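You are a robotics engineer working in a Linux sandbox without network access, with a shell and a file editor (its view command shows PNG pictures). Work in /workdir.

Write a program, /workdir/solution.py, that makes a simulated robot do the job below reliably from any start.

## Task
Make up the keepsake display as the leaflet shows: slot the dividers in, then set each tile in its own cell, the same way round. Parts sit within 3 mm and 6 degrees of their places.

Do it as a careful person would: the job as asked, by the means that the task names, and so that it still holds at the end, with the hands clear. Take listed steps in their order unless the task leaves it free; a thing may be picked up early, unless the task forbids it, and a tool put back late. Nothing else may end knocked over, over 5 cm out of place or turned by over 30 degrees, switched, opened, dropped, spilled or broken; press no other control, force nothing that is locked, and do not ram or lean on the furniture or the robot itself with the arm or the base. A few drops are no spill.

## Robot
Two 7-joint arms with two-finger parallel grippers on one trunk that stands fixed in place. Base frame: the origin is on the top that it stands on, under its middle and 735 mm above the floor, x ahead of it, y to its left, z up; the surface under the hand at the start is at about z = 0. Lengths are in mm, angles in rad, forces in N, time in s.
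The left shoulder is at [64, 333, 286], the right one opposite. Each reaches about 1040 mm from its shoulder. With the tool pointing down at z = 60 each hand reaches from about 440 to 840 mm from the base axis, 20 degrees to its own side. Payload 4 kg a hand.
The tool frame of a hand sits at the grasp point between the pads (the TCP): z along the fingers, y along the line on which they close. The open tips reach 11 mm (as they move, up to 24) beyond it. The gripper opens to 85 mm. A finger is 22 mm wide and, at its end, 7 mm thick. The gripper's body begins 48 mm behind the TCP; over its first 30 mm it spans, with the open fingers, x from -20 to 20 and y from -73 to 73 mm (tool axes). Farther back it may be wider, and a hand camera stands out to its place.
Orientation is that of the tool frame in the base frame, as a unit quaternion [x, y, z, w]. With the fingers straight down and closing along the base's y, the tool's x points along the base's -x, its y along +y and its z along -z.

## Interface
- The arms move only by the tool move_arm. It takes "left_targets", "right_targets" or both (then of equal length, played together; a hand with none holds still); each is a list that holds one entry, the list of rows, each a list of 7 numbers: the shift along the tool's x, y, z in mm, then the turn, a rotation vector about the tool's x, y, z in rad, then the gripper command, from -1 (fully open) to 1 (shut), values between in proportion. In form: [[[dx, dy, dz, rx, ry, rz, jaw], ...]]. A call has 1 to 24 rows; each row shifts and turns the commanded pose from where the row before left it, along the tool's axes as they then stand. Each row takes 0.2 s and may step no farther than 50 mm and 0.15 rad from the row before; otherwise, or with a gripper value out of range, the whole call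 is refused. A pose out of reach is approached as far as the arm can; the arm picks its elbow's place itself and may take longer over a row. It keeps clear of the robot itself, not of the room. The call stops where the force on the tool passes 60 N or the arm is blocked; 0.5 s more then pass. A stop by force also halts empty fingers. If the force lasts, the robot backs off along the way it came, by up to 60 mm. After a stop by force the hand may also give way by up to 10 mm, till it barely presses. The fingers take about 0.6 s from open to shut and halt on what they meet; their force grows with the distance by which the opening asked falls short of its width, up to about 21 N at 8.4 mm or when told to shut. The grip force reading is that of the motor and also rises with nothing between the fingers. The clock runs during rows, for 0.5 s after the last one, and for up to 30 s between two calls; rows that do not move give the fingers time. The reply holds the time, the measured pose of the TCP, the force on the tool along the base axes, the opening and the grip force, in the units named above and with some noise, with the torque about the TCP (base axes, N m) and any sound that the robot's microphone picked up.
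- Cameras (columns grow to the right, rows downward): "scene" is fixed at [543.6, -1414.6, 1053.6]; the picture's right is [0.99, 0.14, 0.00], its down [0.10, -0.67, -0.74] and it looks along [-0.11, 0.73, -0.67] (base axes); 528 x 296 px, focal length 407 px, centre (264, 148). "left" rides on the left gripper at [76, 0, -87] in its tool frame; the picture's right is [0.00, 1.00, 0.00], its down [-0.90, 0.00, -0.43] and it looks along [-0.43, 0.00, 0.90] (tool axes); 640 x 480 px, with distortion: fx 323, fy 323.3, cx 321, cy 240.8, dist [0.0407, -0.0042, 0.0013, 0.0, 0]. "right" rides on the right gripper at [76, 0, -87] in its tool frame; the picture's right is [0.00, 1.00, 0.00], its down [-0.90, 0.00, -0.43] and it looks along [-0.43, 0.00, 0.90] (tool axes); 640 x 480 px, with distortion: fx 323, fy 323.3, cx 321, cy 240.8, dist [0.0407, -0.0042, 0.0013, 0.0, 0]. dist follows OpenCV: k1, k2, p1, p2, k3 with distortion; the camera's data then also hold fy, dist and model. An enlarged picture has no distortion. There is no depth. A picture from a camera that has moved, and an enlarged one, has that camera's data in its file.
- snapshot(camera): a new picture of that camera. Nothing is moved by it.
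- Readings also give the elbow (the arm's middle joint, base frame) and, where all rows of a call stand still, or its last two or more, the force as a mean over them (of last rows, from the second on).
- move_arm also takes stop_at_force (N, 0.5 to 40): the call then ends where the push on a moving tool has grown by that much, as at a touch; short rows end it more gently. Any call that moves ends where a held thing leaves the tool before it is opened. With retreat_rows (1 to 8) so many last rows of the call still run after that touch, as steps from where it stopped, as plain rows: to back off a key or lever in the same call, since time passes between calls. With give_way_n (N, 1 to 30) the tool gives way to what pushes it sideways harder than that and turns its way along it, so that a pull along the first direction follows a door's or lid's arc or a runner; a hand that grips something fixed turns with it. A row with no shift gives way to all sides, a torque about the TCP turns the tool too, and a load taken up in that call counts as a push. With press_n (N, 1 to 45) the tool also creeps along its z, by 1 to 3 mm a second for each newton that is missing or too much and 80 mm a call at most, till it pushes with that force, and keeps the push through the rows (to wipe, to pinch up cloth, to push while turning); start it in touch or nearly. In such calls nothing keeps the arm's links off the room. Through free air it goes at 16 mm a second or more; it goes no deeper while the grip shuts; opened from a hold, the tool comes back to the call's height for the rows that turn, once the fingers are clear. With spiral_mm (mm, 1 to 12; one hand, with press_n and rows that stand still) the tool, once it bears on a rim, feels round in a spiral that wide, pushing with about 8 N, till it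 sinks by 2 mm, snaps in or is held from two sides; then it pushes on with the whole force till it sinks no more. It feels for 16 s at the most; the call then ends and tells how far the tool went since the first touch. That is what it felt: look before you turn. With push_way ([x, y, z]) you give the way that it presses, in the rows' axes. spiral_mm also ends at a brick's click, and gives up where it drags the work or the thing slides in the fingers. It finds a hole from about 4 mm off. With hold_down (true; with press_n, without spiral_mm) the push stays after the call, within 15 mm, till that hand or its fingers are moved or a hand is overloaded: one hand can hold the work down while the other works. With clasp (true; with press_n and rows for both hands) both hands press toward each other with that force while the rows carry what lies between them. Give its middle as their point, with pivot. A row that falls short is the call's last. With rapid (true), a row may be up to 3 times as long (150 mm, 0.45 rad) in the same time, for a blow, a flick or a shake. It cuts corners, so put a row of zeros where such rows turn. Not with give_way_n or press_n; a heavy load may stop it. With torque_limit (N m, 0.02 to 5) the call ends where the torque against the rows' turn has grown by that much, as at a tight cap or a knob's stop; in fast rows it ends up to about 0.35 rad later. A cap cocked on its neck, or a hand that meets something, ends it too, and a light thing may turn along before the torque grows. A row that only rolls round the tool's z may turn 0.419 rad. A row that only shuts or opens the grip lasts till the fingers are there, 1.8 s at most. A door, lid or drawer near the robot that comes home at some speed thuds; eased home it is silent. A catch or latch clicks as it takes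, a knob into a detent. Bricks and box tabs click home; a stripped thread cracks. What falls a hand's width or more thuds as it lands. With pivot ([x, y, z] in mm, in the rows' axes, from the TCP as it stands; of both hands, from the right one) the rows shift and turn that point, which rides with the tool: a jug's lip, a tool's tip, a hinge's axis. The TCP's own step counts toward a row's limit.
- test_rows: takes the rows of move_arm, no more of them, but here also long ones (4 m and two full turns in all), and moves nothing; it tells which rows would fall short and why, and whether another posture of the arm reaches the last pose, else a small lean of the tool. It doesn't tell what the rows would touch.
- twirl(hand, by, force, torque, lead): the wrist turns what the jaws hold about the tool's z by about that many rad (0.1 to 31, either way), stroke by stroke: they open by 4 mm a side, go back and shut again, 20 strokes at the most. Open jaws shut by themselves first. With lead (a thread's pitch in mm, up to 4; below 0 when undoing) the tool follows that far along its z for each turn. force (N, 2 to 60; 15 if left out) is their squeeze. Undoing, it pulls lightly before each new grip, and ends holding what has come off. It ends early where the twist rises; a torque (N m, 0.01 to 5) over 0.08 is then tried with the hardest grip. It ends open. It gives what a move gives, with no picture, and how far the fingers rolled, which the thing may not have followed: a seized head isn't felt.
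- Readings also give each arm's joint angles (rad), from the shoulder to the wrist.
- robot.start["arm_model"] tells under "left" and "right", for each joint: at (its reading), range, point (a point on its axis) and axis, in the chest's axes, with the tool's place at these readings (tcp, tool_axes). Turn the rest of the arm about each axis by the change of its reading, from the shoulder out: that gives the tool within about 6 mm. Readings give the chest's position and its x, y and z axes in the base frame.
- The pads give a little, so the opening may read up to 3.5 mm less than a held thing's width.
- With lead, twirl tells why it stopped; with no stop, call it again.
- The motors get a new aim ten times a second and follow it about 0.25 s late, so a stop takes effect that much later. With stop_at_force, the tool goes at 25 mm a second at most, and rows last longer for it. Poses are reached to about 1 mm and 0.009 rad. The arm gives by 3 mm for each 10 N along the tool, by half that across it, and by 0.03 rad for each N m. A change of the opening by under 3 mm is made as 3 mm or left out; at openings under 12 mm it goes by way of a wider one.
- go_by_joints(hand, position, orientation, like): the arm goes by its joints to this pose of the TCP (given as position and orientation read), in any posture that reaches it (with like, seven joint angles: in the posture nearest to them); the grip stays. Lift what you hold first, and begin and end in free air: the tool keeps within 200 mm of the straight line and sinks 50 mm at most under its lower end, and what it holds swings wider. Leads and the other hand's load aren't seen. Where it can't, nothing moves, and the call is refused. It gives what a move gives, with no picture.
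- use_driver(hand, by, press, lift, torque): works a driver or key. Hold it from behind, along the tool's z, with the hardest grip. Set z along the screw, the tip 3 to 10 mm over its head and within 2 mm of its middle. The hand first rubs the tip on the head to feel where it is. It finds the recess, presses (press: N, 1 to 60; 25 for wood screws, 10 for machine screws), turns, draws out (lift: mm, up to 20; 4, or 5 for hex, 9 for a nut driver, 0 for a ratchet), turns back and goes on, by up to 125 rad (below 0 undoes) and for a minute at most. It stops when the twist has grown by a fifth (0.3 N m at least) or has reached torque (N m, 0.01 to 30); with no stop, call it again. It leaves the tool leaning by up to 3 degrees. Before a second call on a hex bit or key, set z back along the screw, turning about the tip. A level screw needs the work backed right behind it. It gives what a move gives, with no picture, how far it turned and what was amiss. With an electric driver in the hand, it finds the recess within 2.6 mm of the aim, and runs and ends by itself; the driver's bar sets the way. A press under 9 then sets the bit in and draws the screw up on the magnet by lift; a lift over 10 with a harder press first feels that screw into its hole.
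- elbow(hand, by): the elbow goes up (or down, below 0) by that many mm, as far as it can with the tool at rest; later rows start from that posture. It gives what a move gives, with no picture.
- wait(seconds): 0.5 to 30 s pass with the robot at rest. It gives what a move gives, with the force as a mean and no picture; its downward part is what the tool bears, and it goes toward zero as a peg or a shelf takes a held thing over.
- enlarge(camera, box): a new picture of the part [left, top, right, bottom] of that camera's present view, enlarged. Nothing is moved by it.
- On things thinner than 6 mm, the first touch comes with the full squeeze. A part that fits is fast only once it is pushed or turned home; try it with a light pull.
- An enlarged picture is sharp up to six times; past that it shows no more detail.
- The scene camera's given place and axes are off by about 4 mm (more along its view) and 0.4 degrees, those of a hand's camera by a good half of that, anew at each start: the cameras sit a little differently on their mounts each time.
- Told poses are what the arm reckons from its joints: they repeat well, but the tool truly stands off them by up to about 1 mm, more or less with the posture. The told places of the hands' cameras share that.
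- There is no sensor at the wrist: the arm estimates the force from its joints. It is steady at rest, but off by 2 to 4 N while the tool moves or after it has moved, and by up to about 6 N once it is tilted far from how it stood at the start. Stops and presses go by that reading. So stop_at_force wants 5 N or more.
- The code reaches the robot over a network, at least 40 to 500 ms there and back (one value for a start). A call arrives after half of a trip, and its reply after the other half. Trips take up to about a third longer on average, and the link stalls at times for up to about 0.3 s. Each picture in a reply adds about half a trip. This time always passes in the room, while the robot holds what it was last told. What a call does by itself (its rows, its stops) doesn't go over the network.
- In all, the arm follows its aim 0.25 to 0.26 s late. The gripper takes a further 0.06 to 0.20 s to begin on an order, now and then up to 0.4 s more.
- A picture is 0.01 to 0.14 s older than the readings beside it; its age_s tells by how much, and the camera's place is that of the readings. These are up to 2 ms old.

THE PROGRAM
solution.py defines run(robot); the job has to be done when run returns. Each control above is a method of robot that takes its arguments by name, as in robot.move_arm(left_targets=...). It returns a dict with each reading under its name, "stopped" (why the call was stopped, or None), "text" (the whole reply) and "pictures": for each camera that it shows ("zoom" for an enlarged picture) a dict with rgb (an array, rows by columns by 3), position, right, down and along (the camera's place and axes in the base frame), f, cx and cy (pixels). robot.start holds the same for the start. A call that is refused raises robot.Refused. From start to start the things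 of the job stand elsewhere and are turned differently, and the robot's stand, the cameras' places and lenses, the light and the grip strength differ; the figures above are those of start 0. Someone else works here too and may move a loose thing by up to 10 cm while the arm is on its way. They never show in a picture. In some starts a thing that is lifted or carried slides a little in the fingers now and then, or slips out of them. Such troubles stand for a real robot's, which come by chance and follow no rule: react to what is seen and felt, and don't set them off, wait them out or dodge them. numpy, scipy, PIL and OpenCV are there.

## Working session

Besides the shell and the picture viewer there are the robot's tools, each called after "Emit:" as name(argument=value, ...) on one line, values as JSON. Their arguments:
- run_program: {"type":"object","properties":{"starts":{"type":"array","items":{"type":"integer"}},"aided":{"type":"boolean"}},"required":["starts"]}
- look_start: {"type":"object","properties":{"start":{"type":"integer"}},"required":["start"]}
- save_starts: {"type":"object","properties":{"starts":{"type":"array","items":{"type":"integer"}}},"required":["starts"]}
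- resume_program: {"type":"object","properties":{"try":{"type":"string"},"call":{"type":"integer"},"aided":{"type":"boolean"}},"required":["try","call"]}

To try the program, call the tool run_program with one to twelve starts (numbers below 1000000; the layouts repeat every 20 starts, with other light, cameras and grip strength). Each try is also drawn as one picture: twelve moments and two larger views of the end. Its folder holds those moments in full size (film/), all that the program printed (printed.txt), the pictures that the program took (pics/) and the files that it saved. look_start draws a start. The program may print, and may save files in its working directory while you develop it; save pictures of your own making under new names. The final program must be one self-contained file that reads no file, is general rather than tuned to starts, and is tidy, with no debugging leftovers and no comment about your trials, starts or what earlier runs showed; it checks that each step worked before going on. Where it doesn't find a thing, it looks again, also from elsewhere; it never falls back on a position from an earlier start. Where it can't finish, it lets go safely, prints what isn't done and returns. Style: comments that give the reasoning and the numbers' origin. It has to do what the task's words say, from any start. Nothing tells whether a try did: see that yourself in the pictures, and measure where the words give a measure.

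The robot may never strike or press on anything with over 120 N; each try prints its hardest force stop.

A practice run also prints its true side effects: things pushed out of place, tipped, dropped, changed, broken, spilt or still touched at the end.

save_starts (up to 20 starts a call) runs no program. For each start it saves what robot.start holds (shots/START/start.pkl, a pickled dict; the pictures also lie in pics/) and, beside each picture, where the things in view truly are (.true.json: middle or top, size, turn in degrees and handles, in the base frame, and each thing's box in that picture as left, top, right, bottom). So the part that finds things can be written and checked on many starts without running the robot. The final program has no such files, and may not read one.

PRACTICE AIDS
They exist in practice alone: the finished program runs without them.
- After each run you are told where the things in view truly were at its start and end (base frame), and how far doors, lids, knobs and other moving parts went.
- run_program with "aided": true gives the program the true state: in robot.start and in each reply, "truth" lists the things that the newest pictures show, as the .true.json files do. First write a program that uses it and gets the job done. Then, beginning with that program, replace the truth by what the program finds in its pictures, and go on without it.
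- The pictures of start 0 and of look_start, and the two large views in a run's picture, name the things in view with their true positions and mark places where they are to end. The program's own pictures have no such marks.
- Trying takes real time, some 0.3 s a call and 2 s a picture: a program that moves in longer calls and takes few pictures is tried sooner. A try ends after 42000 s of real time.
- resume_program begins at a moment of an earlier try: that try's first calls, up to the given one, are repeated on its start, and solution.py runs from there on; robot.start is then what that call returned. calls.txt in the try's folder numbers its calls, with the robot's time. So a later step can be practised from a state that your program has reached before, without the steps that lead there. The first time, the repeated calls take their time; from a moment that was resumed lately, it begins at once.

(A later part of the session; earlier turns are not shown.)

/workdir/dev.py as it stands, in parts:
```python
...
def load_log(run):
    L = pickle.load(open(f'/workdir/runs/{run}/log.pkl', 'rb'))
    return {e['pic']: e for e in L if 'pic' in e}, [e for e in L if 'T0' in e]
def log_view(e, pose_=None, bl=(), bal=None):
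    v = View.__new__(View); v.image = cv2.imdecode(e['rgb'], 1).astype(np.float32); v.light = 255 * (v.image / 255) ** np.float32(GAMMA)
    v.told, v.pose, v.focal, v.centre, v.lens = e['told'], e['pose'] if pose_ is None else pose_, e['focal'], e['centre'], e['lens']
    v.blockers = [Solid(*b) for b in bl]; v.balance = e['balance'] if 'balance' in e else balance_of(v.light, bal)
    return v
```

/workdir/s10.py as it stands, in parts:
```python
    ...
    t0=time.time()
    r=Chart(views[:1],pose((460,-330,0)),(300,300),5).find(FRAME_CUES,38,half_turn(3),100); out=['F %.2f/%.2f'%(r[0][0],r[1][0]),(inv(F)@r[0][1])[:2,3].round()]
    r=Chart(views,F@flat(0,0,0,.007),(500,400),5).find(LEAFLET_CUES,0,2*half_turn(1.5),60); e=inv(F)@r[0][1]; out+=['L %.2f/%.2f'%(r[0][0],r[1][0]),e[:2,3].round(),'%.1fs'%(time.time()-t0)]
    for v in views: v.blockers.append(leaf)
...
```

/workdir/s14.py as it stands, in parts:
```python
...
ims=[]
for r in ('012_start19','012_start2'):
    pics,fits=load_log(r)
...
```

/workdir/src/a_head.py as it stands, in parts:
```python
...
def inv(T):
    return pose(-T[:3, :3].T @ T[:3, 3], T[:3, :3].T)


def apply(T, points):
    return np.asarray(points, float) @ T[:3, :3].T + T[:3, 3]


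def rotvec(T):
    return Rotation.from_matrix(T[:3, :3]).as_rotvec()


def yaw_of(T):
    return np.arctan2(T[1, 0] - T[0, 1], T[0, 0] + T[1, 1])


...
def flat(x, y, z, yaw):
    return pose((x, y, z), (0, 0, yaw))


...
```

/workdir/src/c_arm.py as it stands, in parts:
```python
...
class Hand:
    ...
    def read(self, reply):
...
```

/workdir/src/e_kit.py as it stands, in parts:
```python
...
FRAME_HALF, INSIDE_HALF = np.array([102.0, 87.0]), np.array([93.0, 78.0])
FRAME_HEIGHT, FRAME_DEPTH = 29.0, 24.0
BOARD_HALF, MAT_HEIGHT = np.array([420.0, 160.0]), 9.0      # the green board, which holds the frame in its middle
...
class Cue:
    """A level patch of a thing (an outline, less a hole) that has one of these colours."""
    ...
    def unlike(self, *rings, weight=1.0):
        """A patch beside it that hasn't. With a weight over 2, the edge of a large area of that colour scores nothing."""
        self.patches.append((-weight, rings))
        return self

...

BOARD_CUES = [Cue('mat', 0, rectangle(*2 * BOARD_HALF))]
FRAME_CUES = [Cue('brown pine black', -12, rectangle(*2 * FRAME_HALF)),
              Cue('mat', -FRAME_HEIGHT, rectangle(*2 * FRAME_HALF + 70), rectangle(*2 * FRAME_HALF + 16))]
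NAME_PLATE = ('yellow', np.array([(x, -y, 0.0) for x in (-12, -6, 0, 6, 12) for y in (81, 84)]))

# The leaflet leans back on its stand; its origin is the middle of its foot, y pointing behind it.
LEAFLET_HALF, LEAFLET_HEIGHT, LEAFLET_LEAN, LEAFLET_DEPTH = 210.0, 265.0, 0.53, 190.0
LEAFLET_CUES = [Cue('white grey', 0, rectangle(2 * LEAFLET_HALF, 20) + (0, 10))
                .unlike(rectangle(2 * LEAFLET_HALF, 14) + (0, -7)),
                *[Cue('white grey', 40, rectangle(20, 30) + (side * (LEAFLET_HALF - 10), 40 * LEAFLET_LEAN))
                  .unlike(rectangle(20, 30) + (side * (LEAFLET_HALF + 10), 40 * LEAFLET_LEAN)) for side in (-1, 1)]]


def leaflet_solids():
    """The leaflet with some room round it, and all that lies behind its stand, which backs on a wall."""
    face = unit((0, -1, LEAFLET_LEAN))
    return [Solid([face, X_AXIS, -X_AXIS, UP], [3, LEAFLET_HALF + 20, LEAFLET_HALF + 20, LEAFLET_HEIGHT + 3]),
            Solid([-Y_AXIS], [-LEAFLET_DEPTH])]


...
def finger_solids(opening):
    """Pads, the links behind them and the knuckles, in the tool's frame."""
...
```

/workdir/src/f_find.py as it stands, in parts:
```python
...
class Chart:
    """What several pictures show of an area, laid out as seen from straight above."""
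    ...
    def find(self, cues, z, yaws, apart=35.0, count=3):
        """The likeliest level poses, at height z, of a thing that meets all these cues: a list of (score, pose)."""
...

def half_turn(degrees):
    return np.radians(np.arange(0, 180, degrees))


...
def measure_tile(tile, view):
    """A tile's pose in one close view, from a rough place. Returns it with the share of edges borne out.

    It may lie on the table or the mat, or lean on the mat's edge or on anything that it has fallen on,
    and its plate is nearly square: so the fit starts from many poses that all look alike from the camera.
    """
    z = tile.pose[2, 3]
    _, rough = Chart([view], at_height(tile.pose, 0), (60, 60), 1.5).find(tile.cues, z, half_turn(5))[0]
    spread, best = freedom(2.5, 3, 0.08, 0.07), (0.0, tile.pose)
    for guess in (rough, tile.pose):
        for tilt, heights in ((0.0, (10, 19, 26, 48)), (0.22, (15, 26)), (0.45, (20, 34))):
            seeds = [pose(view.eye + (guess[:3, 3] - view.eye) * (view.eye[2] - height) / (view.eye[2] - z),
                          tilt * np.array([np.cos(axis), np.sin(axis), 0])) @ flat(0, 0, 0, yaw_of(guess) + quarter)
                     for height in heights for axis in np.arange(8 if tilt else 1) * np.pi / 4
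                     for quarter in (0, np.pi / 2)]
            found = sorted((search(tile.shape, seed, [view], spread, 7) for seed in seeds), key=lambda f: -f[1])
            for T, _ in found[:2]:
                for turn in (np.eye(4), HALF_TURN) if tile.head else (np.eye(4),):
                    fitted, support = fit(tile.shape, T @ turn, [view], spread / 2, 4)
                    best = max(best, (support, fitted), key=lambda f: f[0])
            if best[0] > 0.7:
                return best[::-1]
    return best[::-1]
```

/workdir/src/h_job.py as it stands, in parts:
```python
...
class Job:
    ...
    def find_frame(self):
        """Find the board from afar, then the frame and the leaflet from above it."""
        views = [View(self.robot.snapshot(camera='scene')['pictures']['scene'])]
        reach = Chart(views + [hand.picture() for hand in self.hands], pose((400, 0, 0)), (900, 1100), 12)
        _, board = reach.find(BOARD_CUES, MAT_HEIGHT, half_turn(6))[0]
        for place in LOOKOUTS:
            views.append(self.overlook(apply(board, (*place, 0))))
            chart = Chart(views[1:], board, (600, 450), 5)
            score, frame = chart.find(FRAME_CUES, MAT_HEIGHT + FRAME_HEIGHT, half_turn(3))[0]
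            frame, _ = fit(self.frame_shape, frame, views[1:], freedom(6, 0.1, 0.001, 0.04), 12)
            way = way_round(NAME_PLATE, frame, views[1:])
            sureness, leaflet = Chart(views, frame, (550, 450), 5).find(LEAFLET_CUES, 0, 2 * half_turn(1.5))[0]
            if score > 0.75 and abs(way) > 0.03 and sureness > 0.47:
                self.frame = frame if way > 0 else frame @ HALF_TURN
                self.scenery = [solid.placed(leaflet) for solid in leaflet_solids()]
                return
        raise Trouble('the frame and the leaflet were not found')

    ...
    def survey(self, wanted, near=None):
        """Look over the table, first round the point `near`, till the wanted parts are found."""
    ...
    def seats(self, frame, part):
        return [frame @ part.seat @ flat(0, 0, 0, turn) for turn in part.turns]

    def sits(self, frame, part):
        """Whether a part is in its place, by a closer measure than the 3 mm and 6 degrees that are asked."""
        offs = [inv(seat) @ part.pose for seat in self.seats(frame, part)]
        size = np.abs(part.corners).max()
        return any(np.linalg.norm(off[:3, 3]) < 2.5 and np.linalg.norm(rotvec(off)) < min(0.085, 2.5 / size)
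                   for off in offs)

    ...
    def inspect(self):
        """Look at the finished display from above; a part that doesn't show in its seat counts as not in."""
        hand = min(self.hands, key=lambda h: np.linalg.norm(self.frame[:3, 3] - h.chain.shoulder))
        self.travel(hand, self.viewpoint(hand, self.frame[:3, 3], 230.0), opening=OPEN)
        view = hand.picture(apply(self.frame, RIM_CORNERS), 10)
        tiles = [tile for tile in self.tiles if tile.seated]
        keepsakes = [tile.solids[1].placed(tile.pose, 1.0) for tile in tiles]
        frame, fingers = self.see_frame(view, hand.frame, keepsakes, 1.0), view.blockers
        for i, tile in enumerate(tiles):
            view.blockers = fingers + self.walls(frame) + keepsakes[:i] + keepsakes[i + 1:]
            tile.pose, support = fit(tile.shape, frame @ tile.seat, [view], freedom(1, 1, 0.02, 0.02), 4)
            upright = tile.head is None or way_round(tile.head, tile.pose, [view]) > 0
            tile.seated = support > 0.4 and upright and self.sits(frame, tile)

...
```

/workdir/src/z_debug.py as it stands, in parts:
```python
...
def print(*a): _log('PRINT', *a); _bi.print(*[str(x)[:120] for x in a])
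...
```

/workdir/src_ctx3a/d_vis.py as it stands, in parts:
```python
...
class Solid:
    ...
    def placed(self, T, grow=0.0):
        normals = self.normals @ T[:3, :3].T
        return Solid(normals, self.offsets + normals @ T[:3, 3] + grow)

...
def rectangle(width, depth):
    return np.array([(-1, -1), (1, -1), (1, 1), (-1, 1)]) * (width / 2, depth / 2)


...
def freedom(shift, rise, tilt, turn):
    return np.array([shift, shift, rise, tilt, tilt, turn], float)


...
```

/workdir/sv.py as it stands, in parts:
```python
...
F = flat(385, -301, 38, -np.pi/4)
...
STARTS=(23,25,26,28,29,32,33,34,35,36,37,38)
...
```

View /workdir/v/a.png

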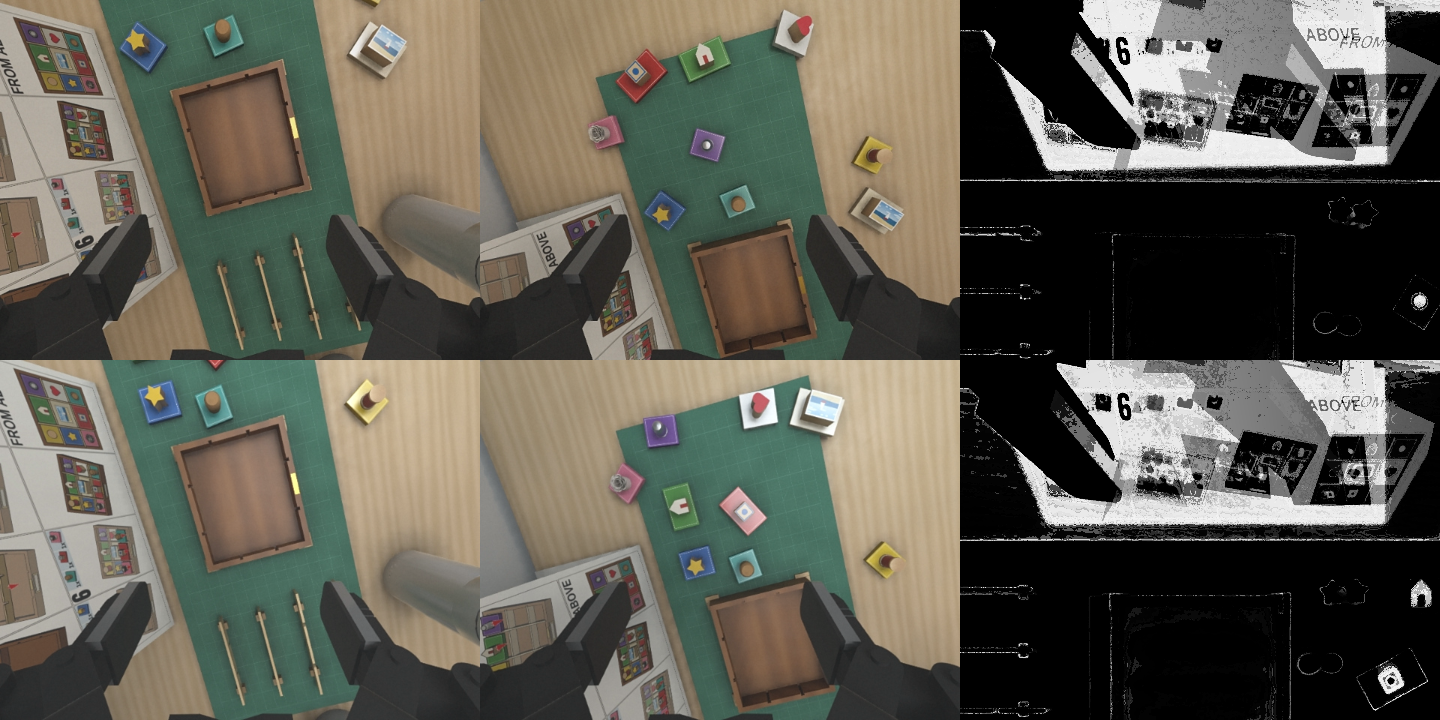

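```bash
cd /workdir && python3 - <<'E'
s=open('src/e_kit.py').read()
a=s.index("BOARD_CUES = ["); b=s.index("def leaflet_solids")
s=s[:a]+'''BOARD_CUES = [Cue('mat', 0, rectangle(*2 * BOARD_HALF))]
FRAME_CUES = [Cue('brown pine black', -12, rectangle(*2 * FRAME_HALF)),
              Cue('mat', -FRAME_HEIGHT, rectangle(*2 * FRAME_HALF + 70), rectangle(*2 * FRAME_HALF + 16)),
              Cue('yellow', 0, rectangle(30, 6) + (0, 4 - FRAME_HALF[1]))]      # the brass name plate

# The leaflet leans back on its stand; its origin is the middle of its foot, y pointing behind it.
# It is known by the blank margin along its foot, the two corners there, and its paper higher up.
LEAFLET_HALF, LEAFLET_HEIGHT, LEAFLET_LEAN, LEAFLET_DEPTH = 210.0, 265.0, 0.53, 185.0
LEAFLET_CUES = [Cue('white grey', 0, rectangle(2 * LEAFLET_HALF, 14) + (0, 9))
                .unlike(rectangle(2 * LEAFLET_HALF, 14) + (0, -9)),
                *[Cue('white grey', 8, rectangle(30, 12) + (side * (LEAFLET_HALF - 15), 12))
                  .unlike(rectangle(30, 12) + (side * (LEAFLET_HALF + 22), 12)) for side in (-1, 1)],
                Cue('white grey', 120, rectangle(2 * LEAFLET_HALF, 20) + (0, 120 * LEAFLET_LEAN))]


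'''+s[b:]
open('src/e_kit.py','w').write(s)
s=open('src/f_find.py').read()
s=s.replace('''def half_turn(degrees):
    return np.radians(np.arange(0, 180, degrees))''','''def turns(step, span=180):
    """Yaws in steps of so many degrees."""
    return np.radians(np.arange(0, span, step))''').replace("half_turn(5)","turns(5)")
open('src/f_find.py','w').write(s)
s=open('src/h_job.py').read()
a=s.index("            chart = Chart(views[1:], board"); b=s.index("                self.scenery = [solid.placed")
s=s[:a]+'''            chart = Chart(views[1:], board, (600, 450), 4)
            frame_score, frame = chart.find(FRAME_CUES, MAT_HEIGHT + FRAME_HEIGHT, turns(3, 360))[0]
            leaflet_score, leaflet = chart.find(LEAFLET_CUES, 0, turns(2, 360))[0]
            if frame_score > 0.55 and leaflet_score > 0.55:
                self.frame = frame
'''+s[b:]
s=s.replace("half_turn(","turns(")
s=s.replace('''        offs = [inv(seat) @ part.pose for seat in self.seats(frame, part)]
        size = np.abs(part.corners).max()
        return any(np.linalg.norm(off[:3, 3]) < 2.5 and np.linalg.norm(rotvec(off)) < min(0.085, 2.5 / size)
                   for off in offs)''','''        for seat in self.seats(frame, part):
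            off = inv(seat) @ part.pose
            off[2, 3] = max(off[2, 3], 0.0)     # it can't be lower than the floor, whatever a picture says
            turned = np.linalg.norm(rotvec(off))
            if np.linalg.norm(off[:3, 3]) < 2.7 and turned < min(0.085, 2.7 / np.abs(part.corners).max()):
                return True
        return False''')
s=s.replace("[view], freedom(1, 1, 0.02, 0.02), 4)\n            upright","[view], freedom(1, 0.1, 0.002, 0.02), 4)\n            upright")
open('src/h_job.py','w').write(s)
E
cat > s15.py <<'E'
from sv import *
sets=[(s,survey(s)[0][:2]) for s in STARTS]
for r in ('012_start19','012_start2'):
    pics,fits=load_log(r); vs=[log_view(pics[n]) for n in (3,4)]
    for v,n in zip(vs,(3,4)): v.blockers=[x.placed(pics[n]['tool'],1.2) for x in finger_solids(85)]
    sets.append((r,vs))
for s,vs in sets:
    out=[]; t0=time.time()
    for k in (1,2):
        c=Chart(vs[:k],F@flat(3,2,0,.02),(600,450),4)
        r=c.find(FRAME_CUES,38,turns(3,360),60); e=inv(F)@r[0][1]; out+=['F %.2f/%.2f'%(r[0][0],r[1][0]),e[:2,3].round(),round(np.degrees(yaw_of(e)))]
        r=c.find(LEAFLET_CUES,0,turns(2,360),60); e=inv(F)@r[0][1]; out+=['L %.2f/%.2f'%(r[0][0],r[1][0]),e[:2,3].round(),round(np.degrees(yaw_of(e))),'|']
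    tr=[t for f in glob.glob(f'shots/{int(str(s).split("start")[-1])%20}/pics/*.true.json') for t in json.load(open(f))['things'] if 'leaflet' in t['name']]
    print(s,*out,[(apply(inv(F),t['centre'])[:2].round().tolist(),t['yaw']) for t in tr][:1],'%.1fs'%(time.time()-t0))
E
python3 s15.py
```

```text
23 F 0.89/0.57 [-1.  4.] 1 L 0.52/0.46 [ 20. 172.] 1 | F 0.89/0.57 [-1.  4.] 1 L 0.52/0.51 [ 20. 172.] 1 | [([0.0, 269.0], -45.0)] 7.8s
25 F 0.88/0.57 [-5.  4.] 1 L 0.46/0.45 [ 23. 220.] -171 | F 0.88/0.58 [-5.  4.] 1 L 0.46/0.43 [ 23. 220.] -171 | [([0.0, 269.0], -45.0)] 7.7s
26 F 0.86/0.64 [-5. -0.] 1 L 0.52/0.45 [ 20. 172.] 1 | F 0.86/0.65 [-5. -0.] 1 L 0.53/0.45 [ 20. 172.] 1 | [([0.0, 269.0], -45.0)] 7.8s
28 F 0.88/0.55 [-5.  4.] 1 L 0.50/0.46 [ 16. 168.] 1 | F 0.88/0.56 [-5.  4.] 1 L 0.50/0.44 [ 20. 168.] 1 | [([0.0, 269.0], -45.0)] 7.7s
29 F 0.86/0.58 [-5.  4.] 1 L 0.47/0.47 [ 20. 172.] 1 | F 0.86/0.61 [-5.  4.] 1 L 0.49/0.48 [187. 200.] 175 | [([0.0, 269.0], -45.0)] 7.6s
32 F 0.87/0.53 [-5.  4.] 1 L 0.49/0.45 [ 20. 172.] 1 | F 0.87/0.64 [-5.  4.] 1 L 0.50/0.43 [ 20. 172.] 1 | [([0.0, 269.0], -45.0)] 7.6s
33 F 0.86/0.54 [-5.  4.] 1 L 0.55/0.47 [ 24. 176.] 1 | F 0.86/0.54 [-5.  4.] 1 L 0.54/0.45 [ 20. 176.] 1 | [([0.0, 269.0], -45.0)] 8.1s
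34 F 0.86/0.58 [-5.  4.] 1 L 0.49/0.43 [ 23. 220.] -171 | F 0.86/0.61 [-5.  4.] 1 L 0.49/0.43 [ 20. 172.] 1 | [([0.0, 269.0], -45.0)] 7.9s
35 F 0.90/0.59 [-1. -0.] 1 L 0.57/0.46 [ 12. 168.] 1 | F 0.90/0.66 [-1. -0.] 1 L 0.58/0.43 [ 12. 168.] 1 | [([0.0, 269.0], -45.0)] 7.9s
36 F 0.86/0.59 [-5. -4.] 1 L 0.52/0.45 [ 20. 172.] 1 | F 0.86/0.60 [-5. -4.] 1 L 0.52/0.43 [ 20. 172.] 1 | [([1.0, 272.0], -45.0)] 7.7s
37 F 0.87/0.59 [-5.  4.] 1 L 0.51/0.45 [ 16. 168.] 1 | F 0.87/0.59 [-5.  4.] 1 L 0.51/0.43 [ 12. 168.] 1 | [([0.0, 269.0], -45.0)] 8.0s
38 F 0.86/0.55 [-1.  4.] 1 L 0.51/0.43 [ 20. 172.] 1 | F 0.86/0.66 [-1.  4.] 1 L 0.51/0.40 [ 20. 172.] 1 | [([0.0, 269.0], -45.0)] 7.9s
012_start19 F 0.79/0.49 [3. 0.] 1 L 0.71/0.41 [ 23. 180.] 1 | F 0.76/0.64 [-1. -0.] 1 L 0.74/0.64 [ 19. 180.] 1 | [([17.0, 276.0], -44.0)] 8.2s
012_start2 F 0.76/0.59 [-5.  4.] 1 L 0.65/0.41 [ 23. 184.] 1 | F 0.76/0.50 [-5.  4.] 1 L 0.70/0.59 [ 19. 184.] 1 | [([21.0, 279.0], -45.0)] 8.2s
```

```bash
cd /workdir && ls && cat build.sh && wc -l src/*.py && cat src/a_head.py src/b_kin.py src/c_arm.py
```

```text
__pycache__
base.py
build.sh
dev.py
exp1.py
fits.pkl
m1.py
m2.py
m3.py
m4.py
m5.py
m6.py
m7.py
m8.py
m9.py
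mounts.pkl
pics
runs
s1.py
s10.py
s11.py
s12.py
s13.py
s14.py
s15.py
s2.py
s3.py
s4.py
s5.py
s6.py
s7.py
s8.py
s9.py
shots
solution.py
src
src_010
src_ctx3a
start0
sv.py
tile.py
v
#!/bin/bash
# build.sh [dev]: concatenates the sources into solution.py
cd /workdir
if [ "$1" = dev ]; then cat src/*.py > solution.py; else cat src/[a-y]_*.py > solution.py; fi
python3 -m py_compile solution.py && wc -l solution.py
   76 src/a_head.py
   70 src/b_kin.py
  199 src/c_arm.py
  275 src/d_vis.py
  250 src/e_kit.py
  124 src/f_find.py
   83 src/g_plan.py
  534 src/h_job.py
   68 src/z_debug.py
 1679 total
"""Make up the keepsake display."""
import contextlib
import itertools

import cv2
import numpy as np
from scipy.ndimage import gaussian_filter
from scipy.spatial.transform import Rotation

UP = np.array([0.0, 0.0, 1.0])


# ---------------------------------------------------------------- poses (4 x 4 matrices, mm and rad)

def pose(place=(0, 0, 0), turn=(0, 0, 0)):
    """A pose from a place and a rotation vector or matrix."""
    T = np.eye(4)
    turn = np.asarray(turn, float)
    T[:3, :3] = turn if turn.ndim == 2 else cv2.Rodrigues(turn)[0]
    T[:3, 3] = place
    return T


def inv(T):
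    return pose(-T[:3, :3].T @ T[:3, 3], T[:3, :3].T)


def apply(T, points):
    return np.asarray(points, float) @ T[:3, :3].T + T[:3, 3]


def rotvec(T):
    return Rotation.from_matrix(T[:3, :3]).as_rotvec()


def yaw_of(T):
    return np.arctan2(T[1, 0] - T[0, 1], T[0, 0] + T[1, 1])


def tilt_of(T):
    return np.arccos(np.clip(abs(T[2, 2]), 0, 1))


def flat(x, y, z, yaw):
    return pose((x, y, z), (0, 0, yaw))


def shifted(T, shift):
    return pose(shift) @ T


def at_height(T, z):
    return shifted(T, (0, 0, z - T[2, 3]))


def wrap(angle):
    return (angle + np.pi) % (2 * np.pi) - np.pi


def unit(v):
    v = np.asarray(v, float)
    return v / np.linalg.norm(v, axis=-1, keepdims=True)


def gap(A, B):
    """Distance and angle between two poses."""
    return np.linalg.norm(A[:3, 3] - B[:3, 3]), np.linalg.norm(rotvec(inv(A) @ B))


FINGERS_DOWN = pose(turn=np.diag([-1.0, 1.0, -1.0]))


def downward(x, y, z, yaw, lean=0.0):
    """Tool pose with the fingers down; the camera then looks towards the heading `yaw`."""
    return flat(x, y, z, yaw) @ FINGERS_DOWN @ pose(turn=(0, lean, 0))


# ---------------------------------------------------------------- the arm's kinematics

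class Chain:
    """The joint model that the robot gives. It is good to 6 mm, so it only serves to plan."""

    def __init__(self, start, side):
        model = start['arm_model'][side]
        chest = pose(start['chest position'], np.array(start['chest axes'], float).T)
        self.at = np.array(model['at'])
        self.limits = np.array(model['range'])
        self.points = apply(chest, model['point'])
        self.axes = unit(np.array(model['axis']) @ chest[:3, :3].T)
        self.tool = chest @ pose(model['tcp'], Rotation.from_matrix(np.array(model['tool_axes']).T).as_matrix())
        self.shoulder = np.array([*self.points[0, :2], self.points[1, 2]])

    def forward(self, joints):
        """Tool pose and its Jacobian."""
        R, t = np.eye(3), np.zeros(3)
        axes, points = np.empty((7, 3)), np.empty((7, 3))
        for i, change in enumerate(joints - self.at):
            axes[i], points[i] = R @ self.axes[i], R @ self.points[i] + t
            R = R @ cv2.Rodrigues(self.axes[i] * change)[0]
            t = points[i] - R @ self.points[i]
        T = pose(t, R) @ self.tool
        return T, np.vstack([np.cross(axes, T[:3, 3] - points).T, axes.T])

    def elbow(self, joints):
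        lift, heading = joints[1], joints[0] * np.sign(self.axes[0, 2])
        return self.shoulder + UPPER_ARM * np.array([np.sin(lift) * np.cos(heading), np.sin(lift) * np.sin(heading),
                                                     np.cos(lift)])

    def solve(self, T):
        """Joint angles with the elbow up (third joint at 0), or None if the pose is out of reach."""
        wrist = T[:3, 3] - WRIST_TO_TCP * T[:3, 2] - self.shoulder
        reach = np.linalg.norm(wrist)
        if not 200 < reach < UPPER_ARM + FOREARM - 2:
            return None
        bend = np.arccos((reach ** 2 - UPPER_ARM ** 2 - FOREARM ** 2) / (2 * UPPER_ARM * FOREARM))
        lift = np.arccos(wrist[2] / reach) - np.arctan2(FOREARM * np.sin(bend), UPPER_ARM + FOREARM * np.cos(bend))
        q = np.array([np.arctan2(wrist[1], wrist[0]) * np.sign(self.axes[0, 2]), lift, 0, bend,
                      0, max(np.pi - lift - bend, 0.3), 0])
        S, J = self.forward(q)
        q[6] = wrap(yaw_of(T @ inv(S))) * np.sign(J[5, 6])
        free = [0, 1, 3, 4, 5, 6]
        for _ in range(20):
            S, J = self.forward(q)
            miss = np.r_[T[:3, 3] - S[:3, 3], cv2.Rodrigues(T[:3, :3] @ S[:3, :3].T)[0].ravel()]
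            if np.abs(miss[:3]).max() < 1 and np.abs(miss[3:]).max() < 0.005:
                return wrap(q)
            step = np.linalg.lstsq(J[:, free], miss, rcond=None)[0]
            q[free] += step * min(1, 0.5 / np.abs(step).max())
        return None

    def strain(self, T):
        """0 for an easy pose, growing as a joint nears a stop or a singular posture; inf out of reach."""
        q = self.solve(T)
        if q is None:
            return np.inf
        # For each danger: the room that is left, and the room from which on it is of no concern.
        room = np.array([(self.limits[3, 1] - q[3] - 0.02, 0.15), (q[3] - 0.25, 0.45),
                         (self.limits[6, 1] - abs(q[6]) - 0.15, 0.5), (q[5] - 0.15, 0.3),
                         (self.limits[5, 1] - q[5] - 0.1, 0.3), (1.3 - abs(q[4]), 0.8)])
        if room[:, 0].min() < 0:
            return np.inf
        return float((np.clip(1 - room[:, 0] / room[:, 1], 0, 1) ** 2).sum())


# Link lengths: the distances between the joints' points in robot.start["arm_model"].
UPPER_ARM, FOREARM, WRIST_TO_TCP = 420.8, 314.3, 309.5


# ---------------------------------------------------------------- moving a hand

OPEN = 85.0
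RELEASE = 7.0       # the jaws let go by this much: clear of the part, and still clear of a cell's walls


class Trouble(Exception):
    """A step went wrong in a way that its caller has to mend."""


class Lost(Trouble):
    """A part has to be looked for anew."""


class Hand:
    """One arm: keeps its commanded and measured pose and turns target poses into rows."""

    def __init__(self, robot, side):
        self.robot, self.side = robot, side
        self.chain = Chain(robot.start, side)
        self.jaw = -1.0
        self.read(robot.start)
        self.aim = self.now.copy()
        self.lens = robot.start['pictures'][side]
        self.camera = inv(self.now) @ told_camera(self.lens)    # as told, in the tool's frame
        self.mount = np.eye(4)                                  # its true seat, in its told frame
        self.balance = None                                     # its colour gains in its last picture
        self.frame = None                                       # the frame's pose as this hand measures it
        self.strength = 32.0                                    # the full squeeze (N), until one has been read

    def read(self, reply):
        get = lambda name: reply[f'{self.side}_{name}']
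        self.now = pose(get('position'), Rotation.from_quat(get('orientation')).as_matrix())
        self.joints = np.array(get('joint angles'), float)
        self.force = np.array(get('contact_force'), float)
        self.opening = float(get('opening'))
        self.grip_force = float(get('grip_force'))
        self.stopped = reply['stopped']
        self.text = reply['text']

    def spin_to(self, start, goal):
        """The turn about the vertical from start to goal, the way round that the last joint allows."""
        spin = wrap(yaw_of(goal @ inv(start)))
        a, b = self.chain.solve(start), self.chain.solve(goal)
        if a is None or b is None:
            return spin
        sense = np.sign(self.chain.forward(a)[1][5, 6])
        roll = a[6] if start is not self.aim else self.joints[6] + wrap(a[6] - self.joints[6])
        by_joint = sense * (b[6] - roll) + np.sign(self.chain.axes[0, 2]) * (b[0] - a[0])
        return by_joint + wrap(spin - by_joint)

    def path(self, goals, step):
        """Poses from the present aim through the goals, each within a row's limits of the one before.

        The tool goes round the shoulder, and its lean changes apart from its spin, so that
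        the wrist stays in reach on the way if it is in reach at both ends.
        """
        poses, start = [], self.aim
        for goal in goals:
            first, last = self.polar(start), self.polar(goal)
            change = last - first
            change[1], change[3] = wrap(change[1]), wrap(change[3])
            if abs(change[3]) > 0.1:
                change[3] += 2 * np.pi * round((self.spin_to(start, goal) - change[3]) / (2 * np.pi))
            length = np.linalg.norm([change[0], change[1] * max(first[0], last[0]), change[2]])
            turn = np.hypot(change[3], np.linalg.norm(change[4:]))
            count = int(np.ceil(max(length / step, turn / 0.14, 1e-6)))
            for part in np.arange(1, count + 1) / count:
                radius, bearing, z, yaw, *lean = first + part * change
                x, y = self.chain.shoulder[:2] + radius * np.array([np.cos(bearing), np.sin(bearing)])
                poses.append(pose((x, y, z), (*lean, 0)) @ downward(0, 0, 0, yaw))
            start = goal
        return poses

    def polar(self, T):
        """A pose as radius, bearing and height round the shoulder, spin, and lean about the base's x and y."""
        x, y = T[:2, 3] - self.chain.shoulder[:2]
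        axis = np.cross(-UP, T[:3, 2])
        lean = axis / np.sinc(np.arccos(np.clip(-T[2, 2], -1, 1)) / np.pi)
        yaw = yaw_of(pose(turn=-lean) @ T @ FINGERS_DOWN)
        return np.array([np.hypot(x, y), np.arctan2(y, x), T[2, 3], yaw, lean[0], lean[1]])

    def send(self, rows, **options):
        self.read(self.robot.move_arm(**{f'{self.side}_targets': [rows]}, **options))

    def move(self, *goals, step=45.0, opening=None, **options):
        """Go through the goals. True if the hand got there unhindered."""
        if opening is not None:
            self.jaw = float(np.clip(1 - opening / 42.5, -1, 1))
        poses = self.path(goals, step)
        for first in range(0, len(poses), 24):
            starts = [self.aim, *poses[first:first + 24]]
            changes = [inv(a) @ b for a, b in zip(starts, starts[1:])]
            rows = np.array([[*change[:3, 3], *rotvec(change), self.jaw] for change in changes])
            self.aim = starts[-1]
            self.send(rows.tolist(), **options)
            if self.stopped:
                # The commanded pose then lies on the rows' line, as far along as the tool got.
                line = [T @ pose(part * row[:3], part * row[3:6]) for T, row in zip(starts, rows)
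                        for part in np.linspace(0, 1, 16)]
                self.aim = min(line, key=lambda T: np.dot(gap(T, self.now), (1, 100)))
            far, turned = gap(self.aim, self.now)
            if far > 6 or turned > 0.05 or 'commanded pose is now the measured' in str(self.stopped):
                self.aim = self.now.copy()
                return False
            if self.stopped:
                return False
        return True

    def line_up(self, goal, points):
        """Bring these points of the tool over where the goal has them, more finely than one move does."""
        self.move(goal, step=8.0)
        for _ in range(3):
            if self.stopped or np.abs(apply(self.now, points) - apply(goal, points))[:, :2].max() < 0.65:
                break
            # Half of the miss is put down to a lasting error, which all later moves then make up for.
            self.aim = shifted(self.aim, 0.5 * (self.now - self.aim)[:3, 3] * (1, 1, 0))
            # The arm passes over changes of aim under a millimetre, so the hand bobs up and comes anew.
            self.move(shifted(goal, (0, 0, 3)), goal)
        return not self.stopped and gap(self.now, goal)[0] < 4

    def set_jaws(self, *openings):
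        """Drive the jaws to these openings in turn."""
        commands = [float(np.clip(1 - opening / 42.5, -1, 1)) for opening in openings]
        self.jaw = commands[-1]
        self.send([[0, 0, 0, 0, 0, 0, command] for command in commands + [self.jaw]])

    def grasp(self, width):
        """Close on something of about this width. True if it is there.

        The squeeze is about a tenth of the full one for each mm asked under the width. A keepsake may
        crack under the full squeeze, so the jaws step up to it and stop at 10 to 12 N. Thin things get
        the full squeeze anyway, which tells how strong it is.
        """
        if width < 6:
            self.set_jaws(0)
            self.strength = self.grip_force if self.holding() else self.strength
        else:
            last = width - np.clip(110 / max(self.strength, 1), 3.1, 4.0)
            self.set_jaws(last + 6.2, last + 3.1, last)
        return self.holding() and abs(self.opening - width) < 3

    def holding(self):
        return self.opening > 42.5 * (1 - self.jaw) + 1.2

    def solids(self):
        return [solid.placed(self.now, 1.2) for solid in finger_solids(self.opening)]

    def body(self, joints=None):
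        """Balls that stand for the whole arm, as it is now or with these joint angles."""
        joints = self.joints if joints is None else joints
        T, hand = self.chain.forward(joints)[0], hand_balls(OPEN)
        ends = [self.chain.shoulder, self.chain.elbow(joints), T[:3, 3] - WRIST_TO_TCP * T[:3, 2]]
        links = np.vstack([np.linspace(a, b, 7) for a, b in zip(ends, ends[1:])])
        return np.vstack([np.c_[apply(T, hand[:, :3]), hand[:, 3]], np.c_[links, [60] * len(links)]])

    def picture(self, points=None, margin=15.0):
        """A view from this hand's camera: the whole of it, or enlarged round the given points."""
        if points is None:
            shot = self.robot.snapshot(camera=self.side)['pictures'][self.side]
        else:
            local = apply(inv(self.now @ self.camera @ self.mount), points)
            depth = np.maximum(local[:, 2:], 20)
            pixels = local[:, :2] / depth * self.lens['f'] + (self.lens['cx'], self.lens['cy'])
            size = np.array(self.lens['rgb'].shape[1::-1])
            pad = margin * self.lens['f'] / depth
            low, high = np.clip((pixels - pad).min(0), 0, size), np.clip((pixels + pad).max(0), 0, size)
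            half = size / 2 * np.clip(((high - low) / size).max(), 1 / 5, 1)
            middle = np.clip((low + high) / 2, half, size - half)
            box = [int(round(v)) for v in (*(middle - half), *(middle + half))]
            shot = self.robot.enlarge(camera=self.side, box=box)['pictures']['zoom']
        view = View(shot, self.mount, self.balance)
        self.balance = view.balance
        # The camera's axes are told more finely than the tool's quaternion, so they refine the reading.
        self.now = pose(self.now[:3, 3], (view.told @ inv(self.camera))[:3, :3])
        view.blockers = self.solids()
        return view

    def swing(self, T):
        """Go by the joints, which also brings the elbow back up. Only for high in free air."""
        joints = self.chain.solve(T)
        if joints is None:
            return False
        try:
            self.read(self.robot.go_by_joints(
                hand=self.side, position=T[:3, 3].tolist(), like=joints.tolist(),
                orientation=Rotation.from_matrix(T[:3, :3]).as_quat().tolist()))
        except self.robot.Refused:
            return False
        arrived = gap(T, self.now)[0] < 4 and not self.stopped
        self.aim = T.copy() if arrived else self.now.copy()
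        return arrived


def told_camera(picture):
    axes = np.array([picture['right'], picture['down'], picture['along']], float).T
    return pose(picture['position'], Rotation.from_matrix(axes).as_matrix())
```

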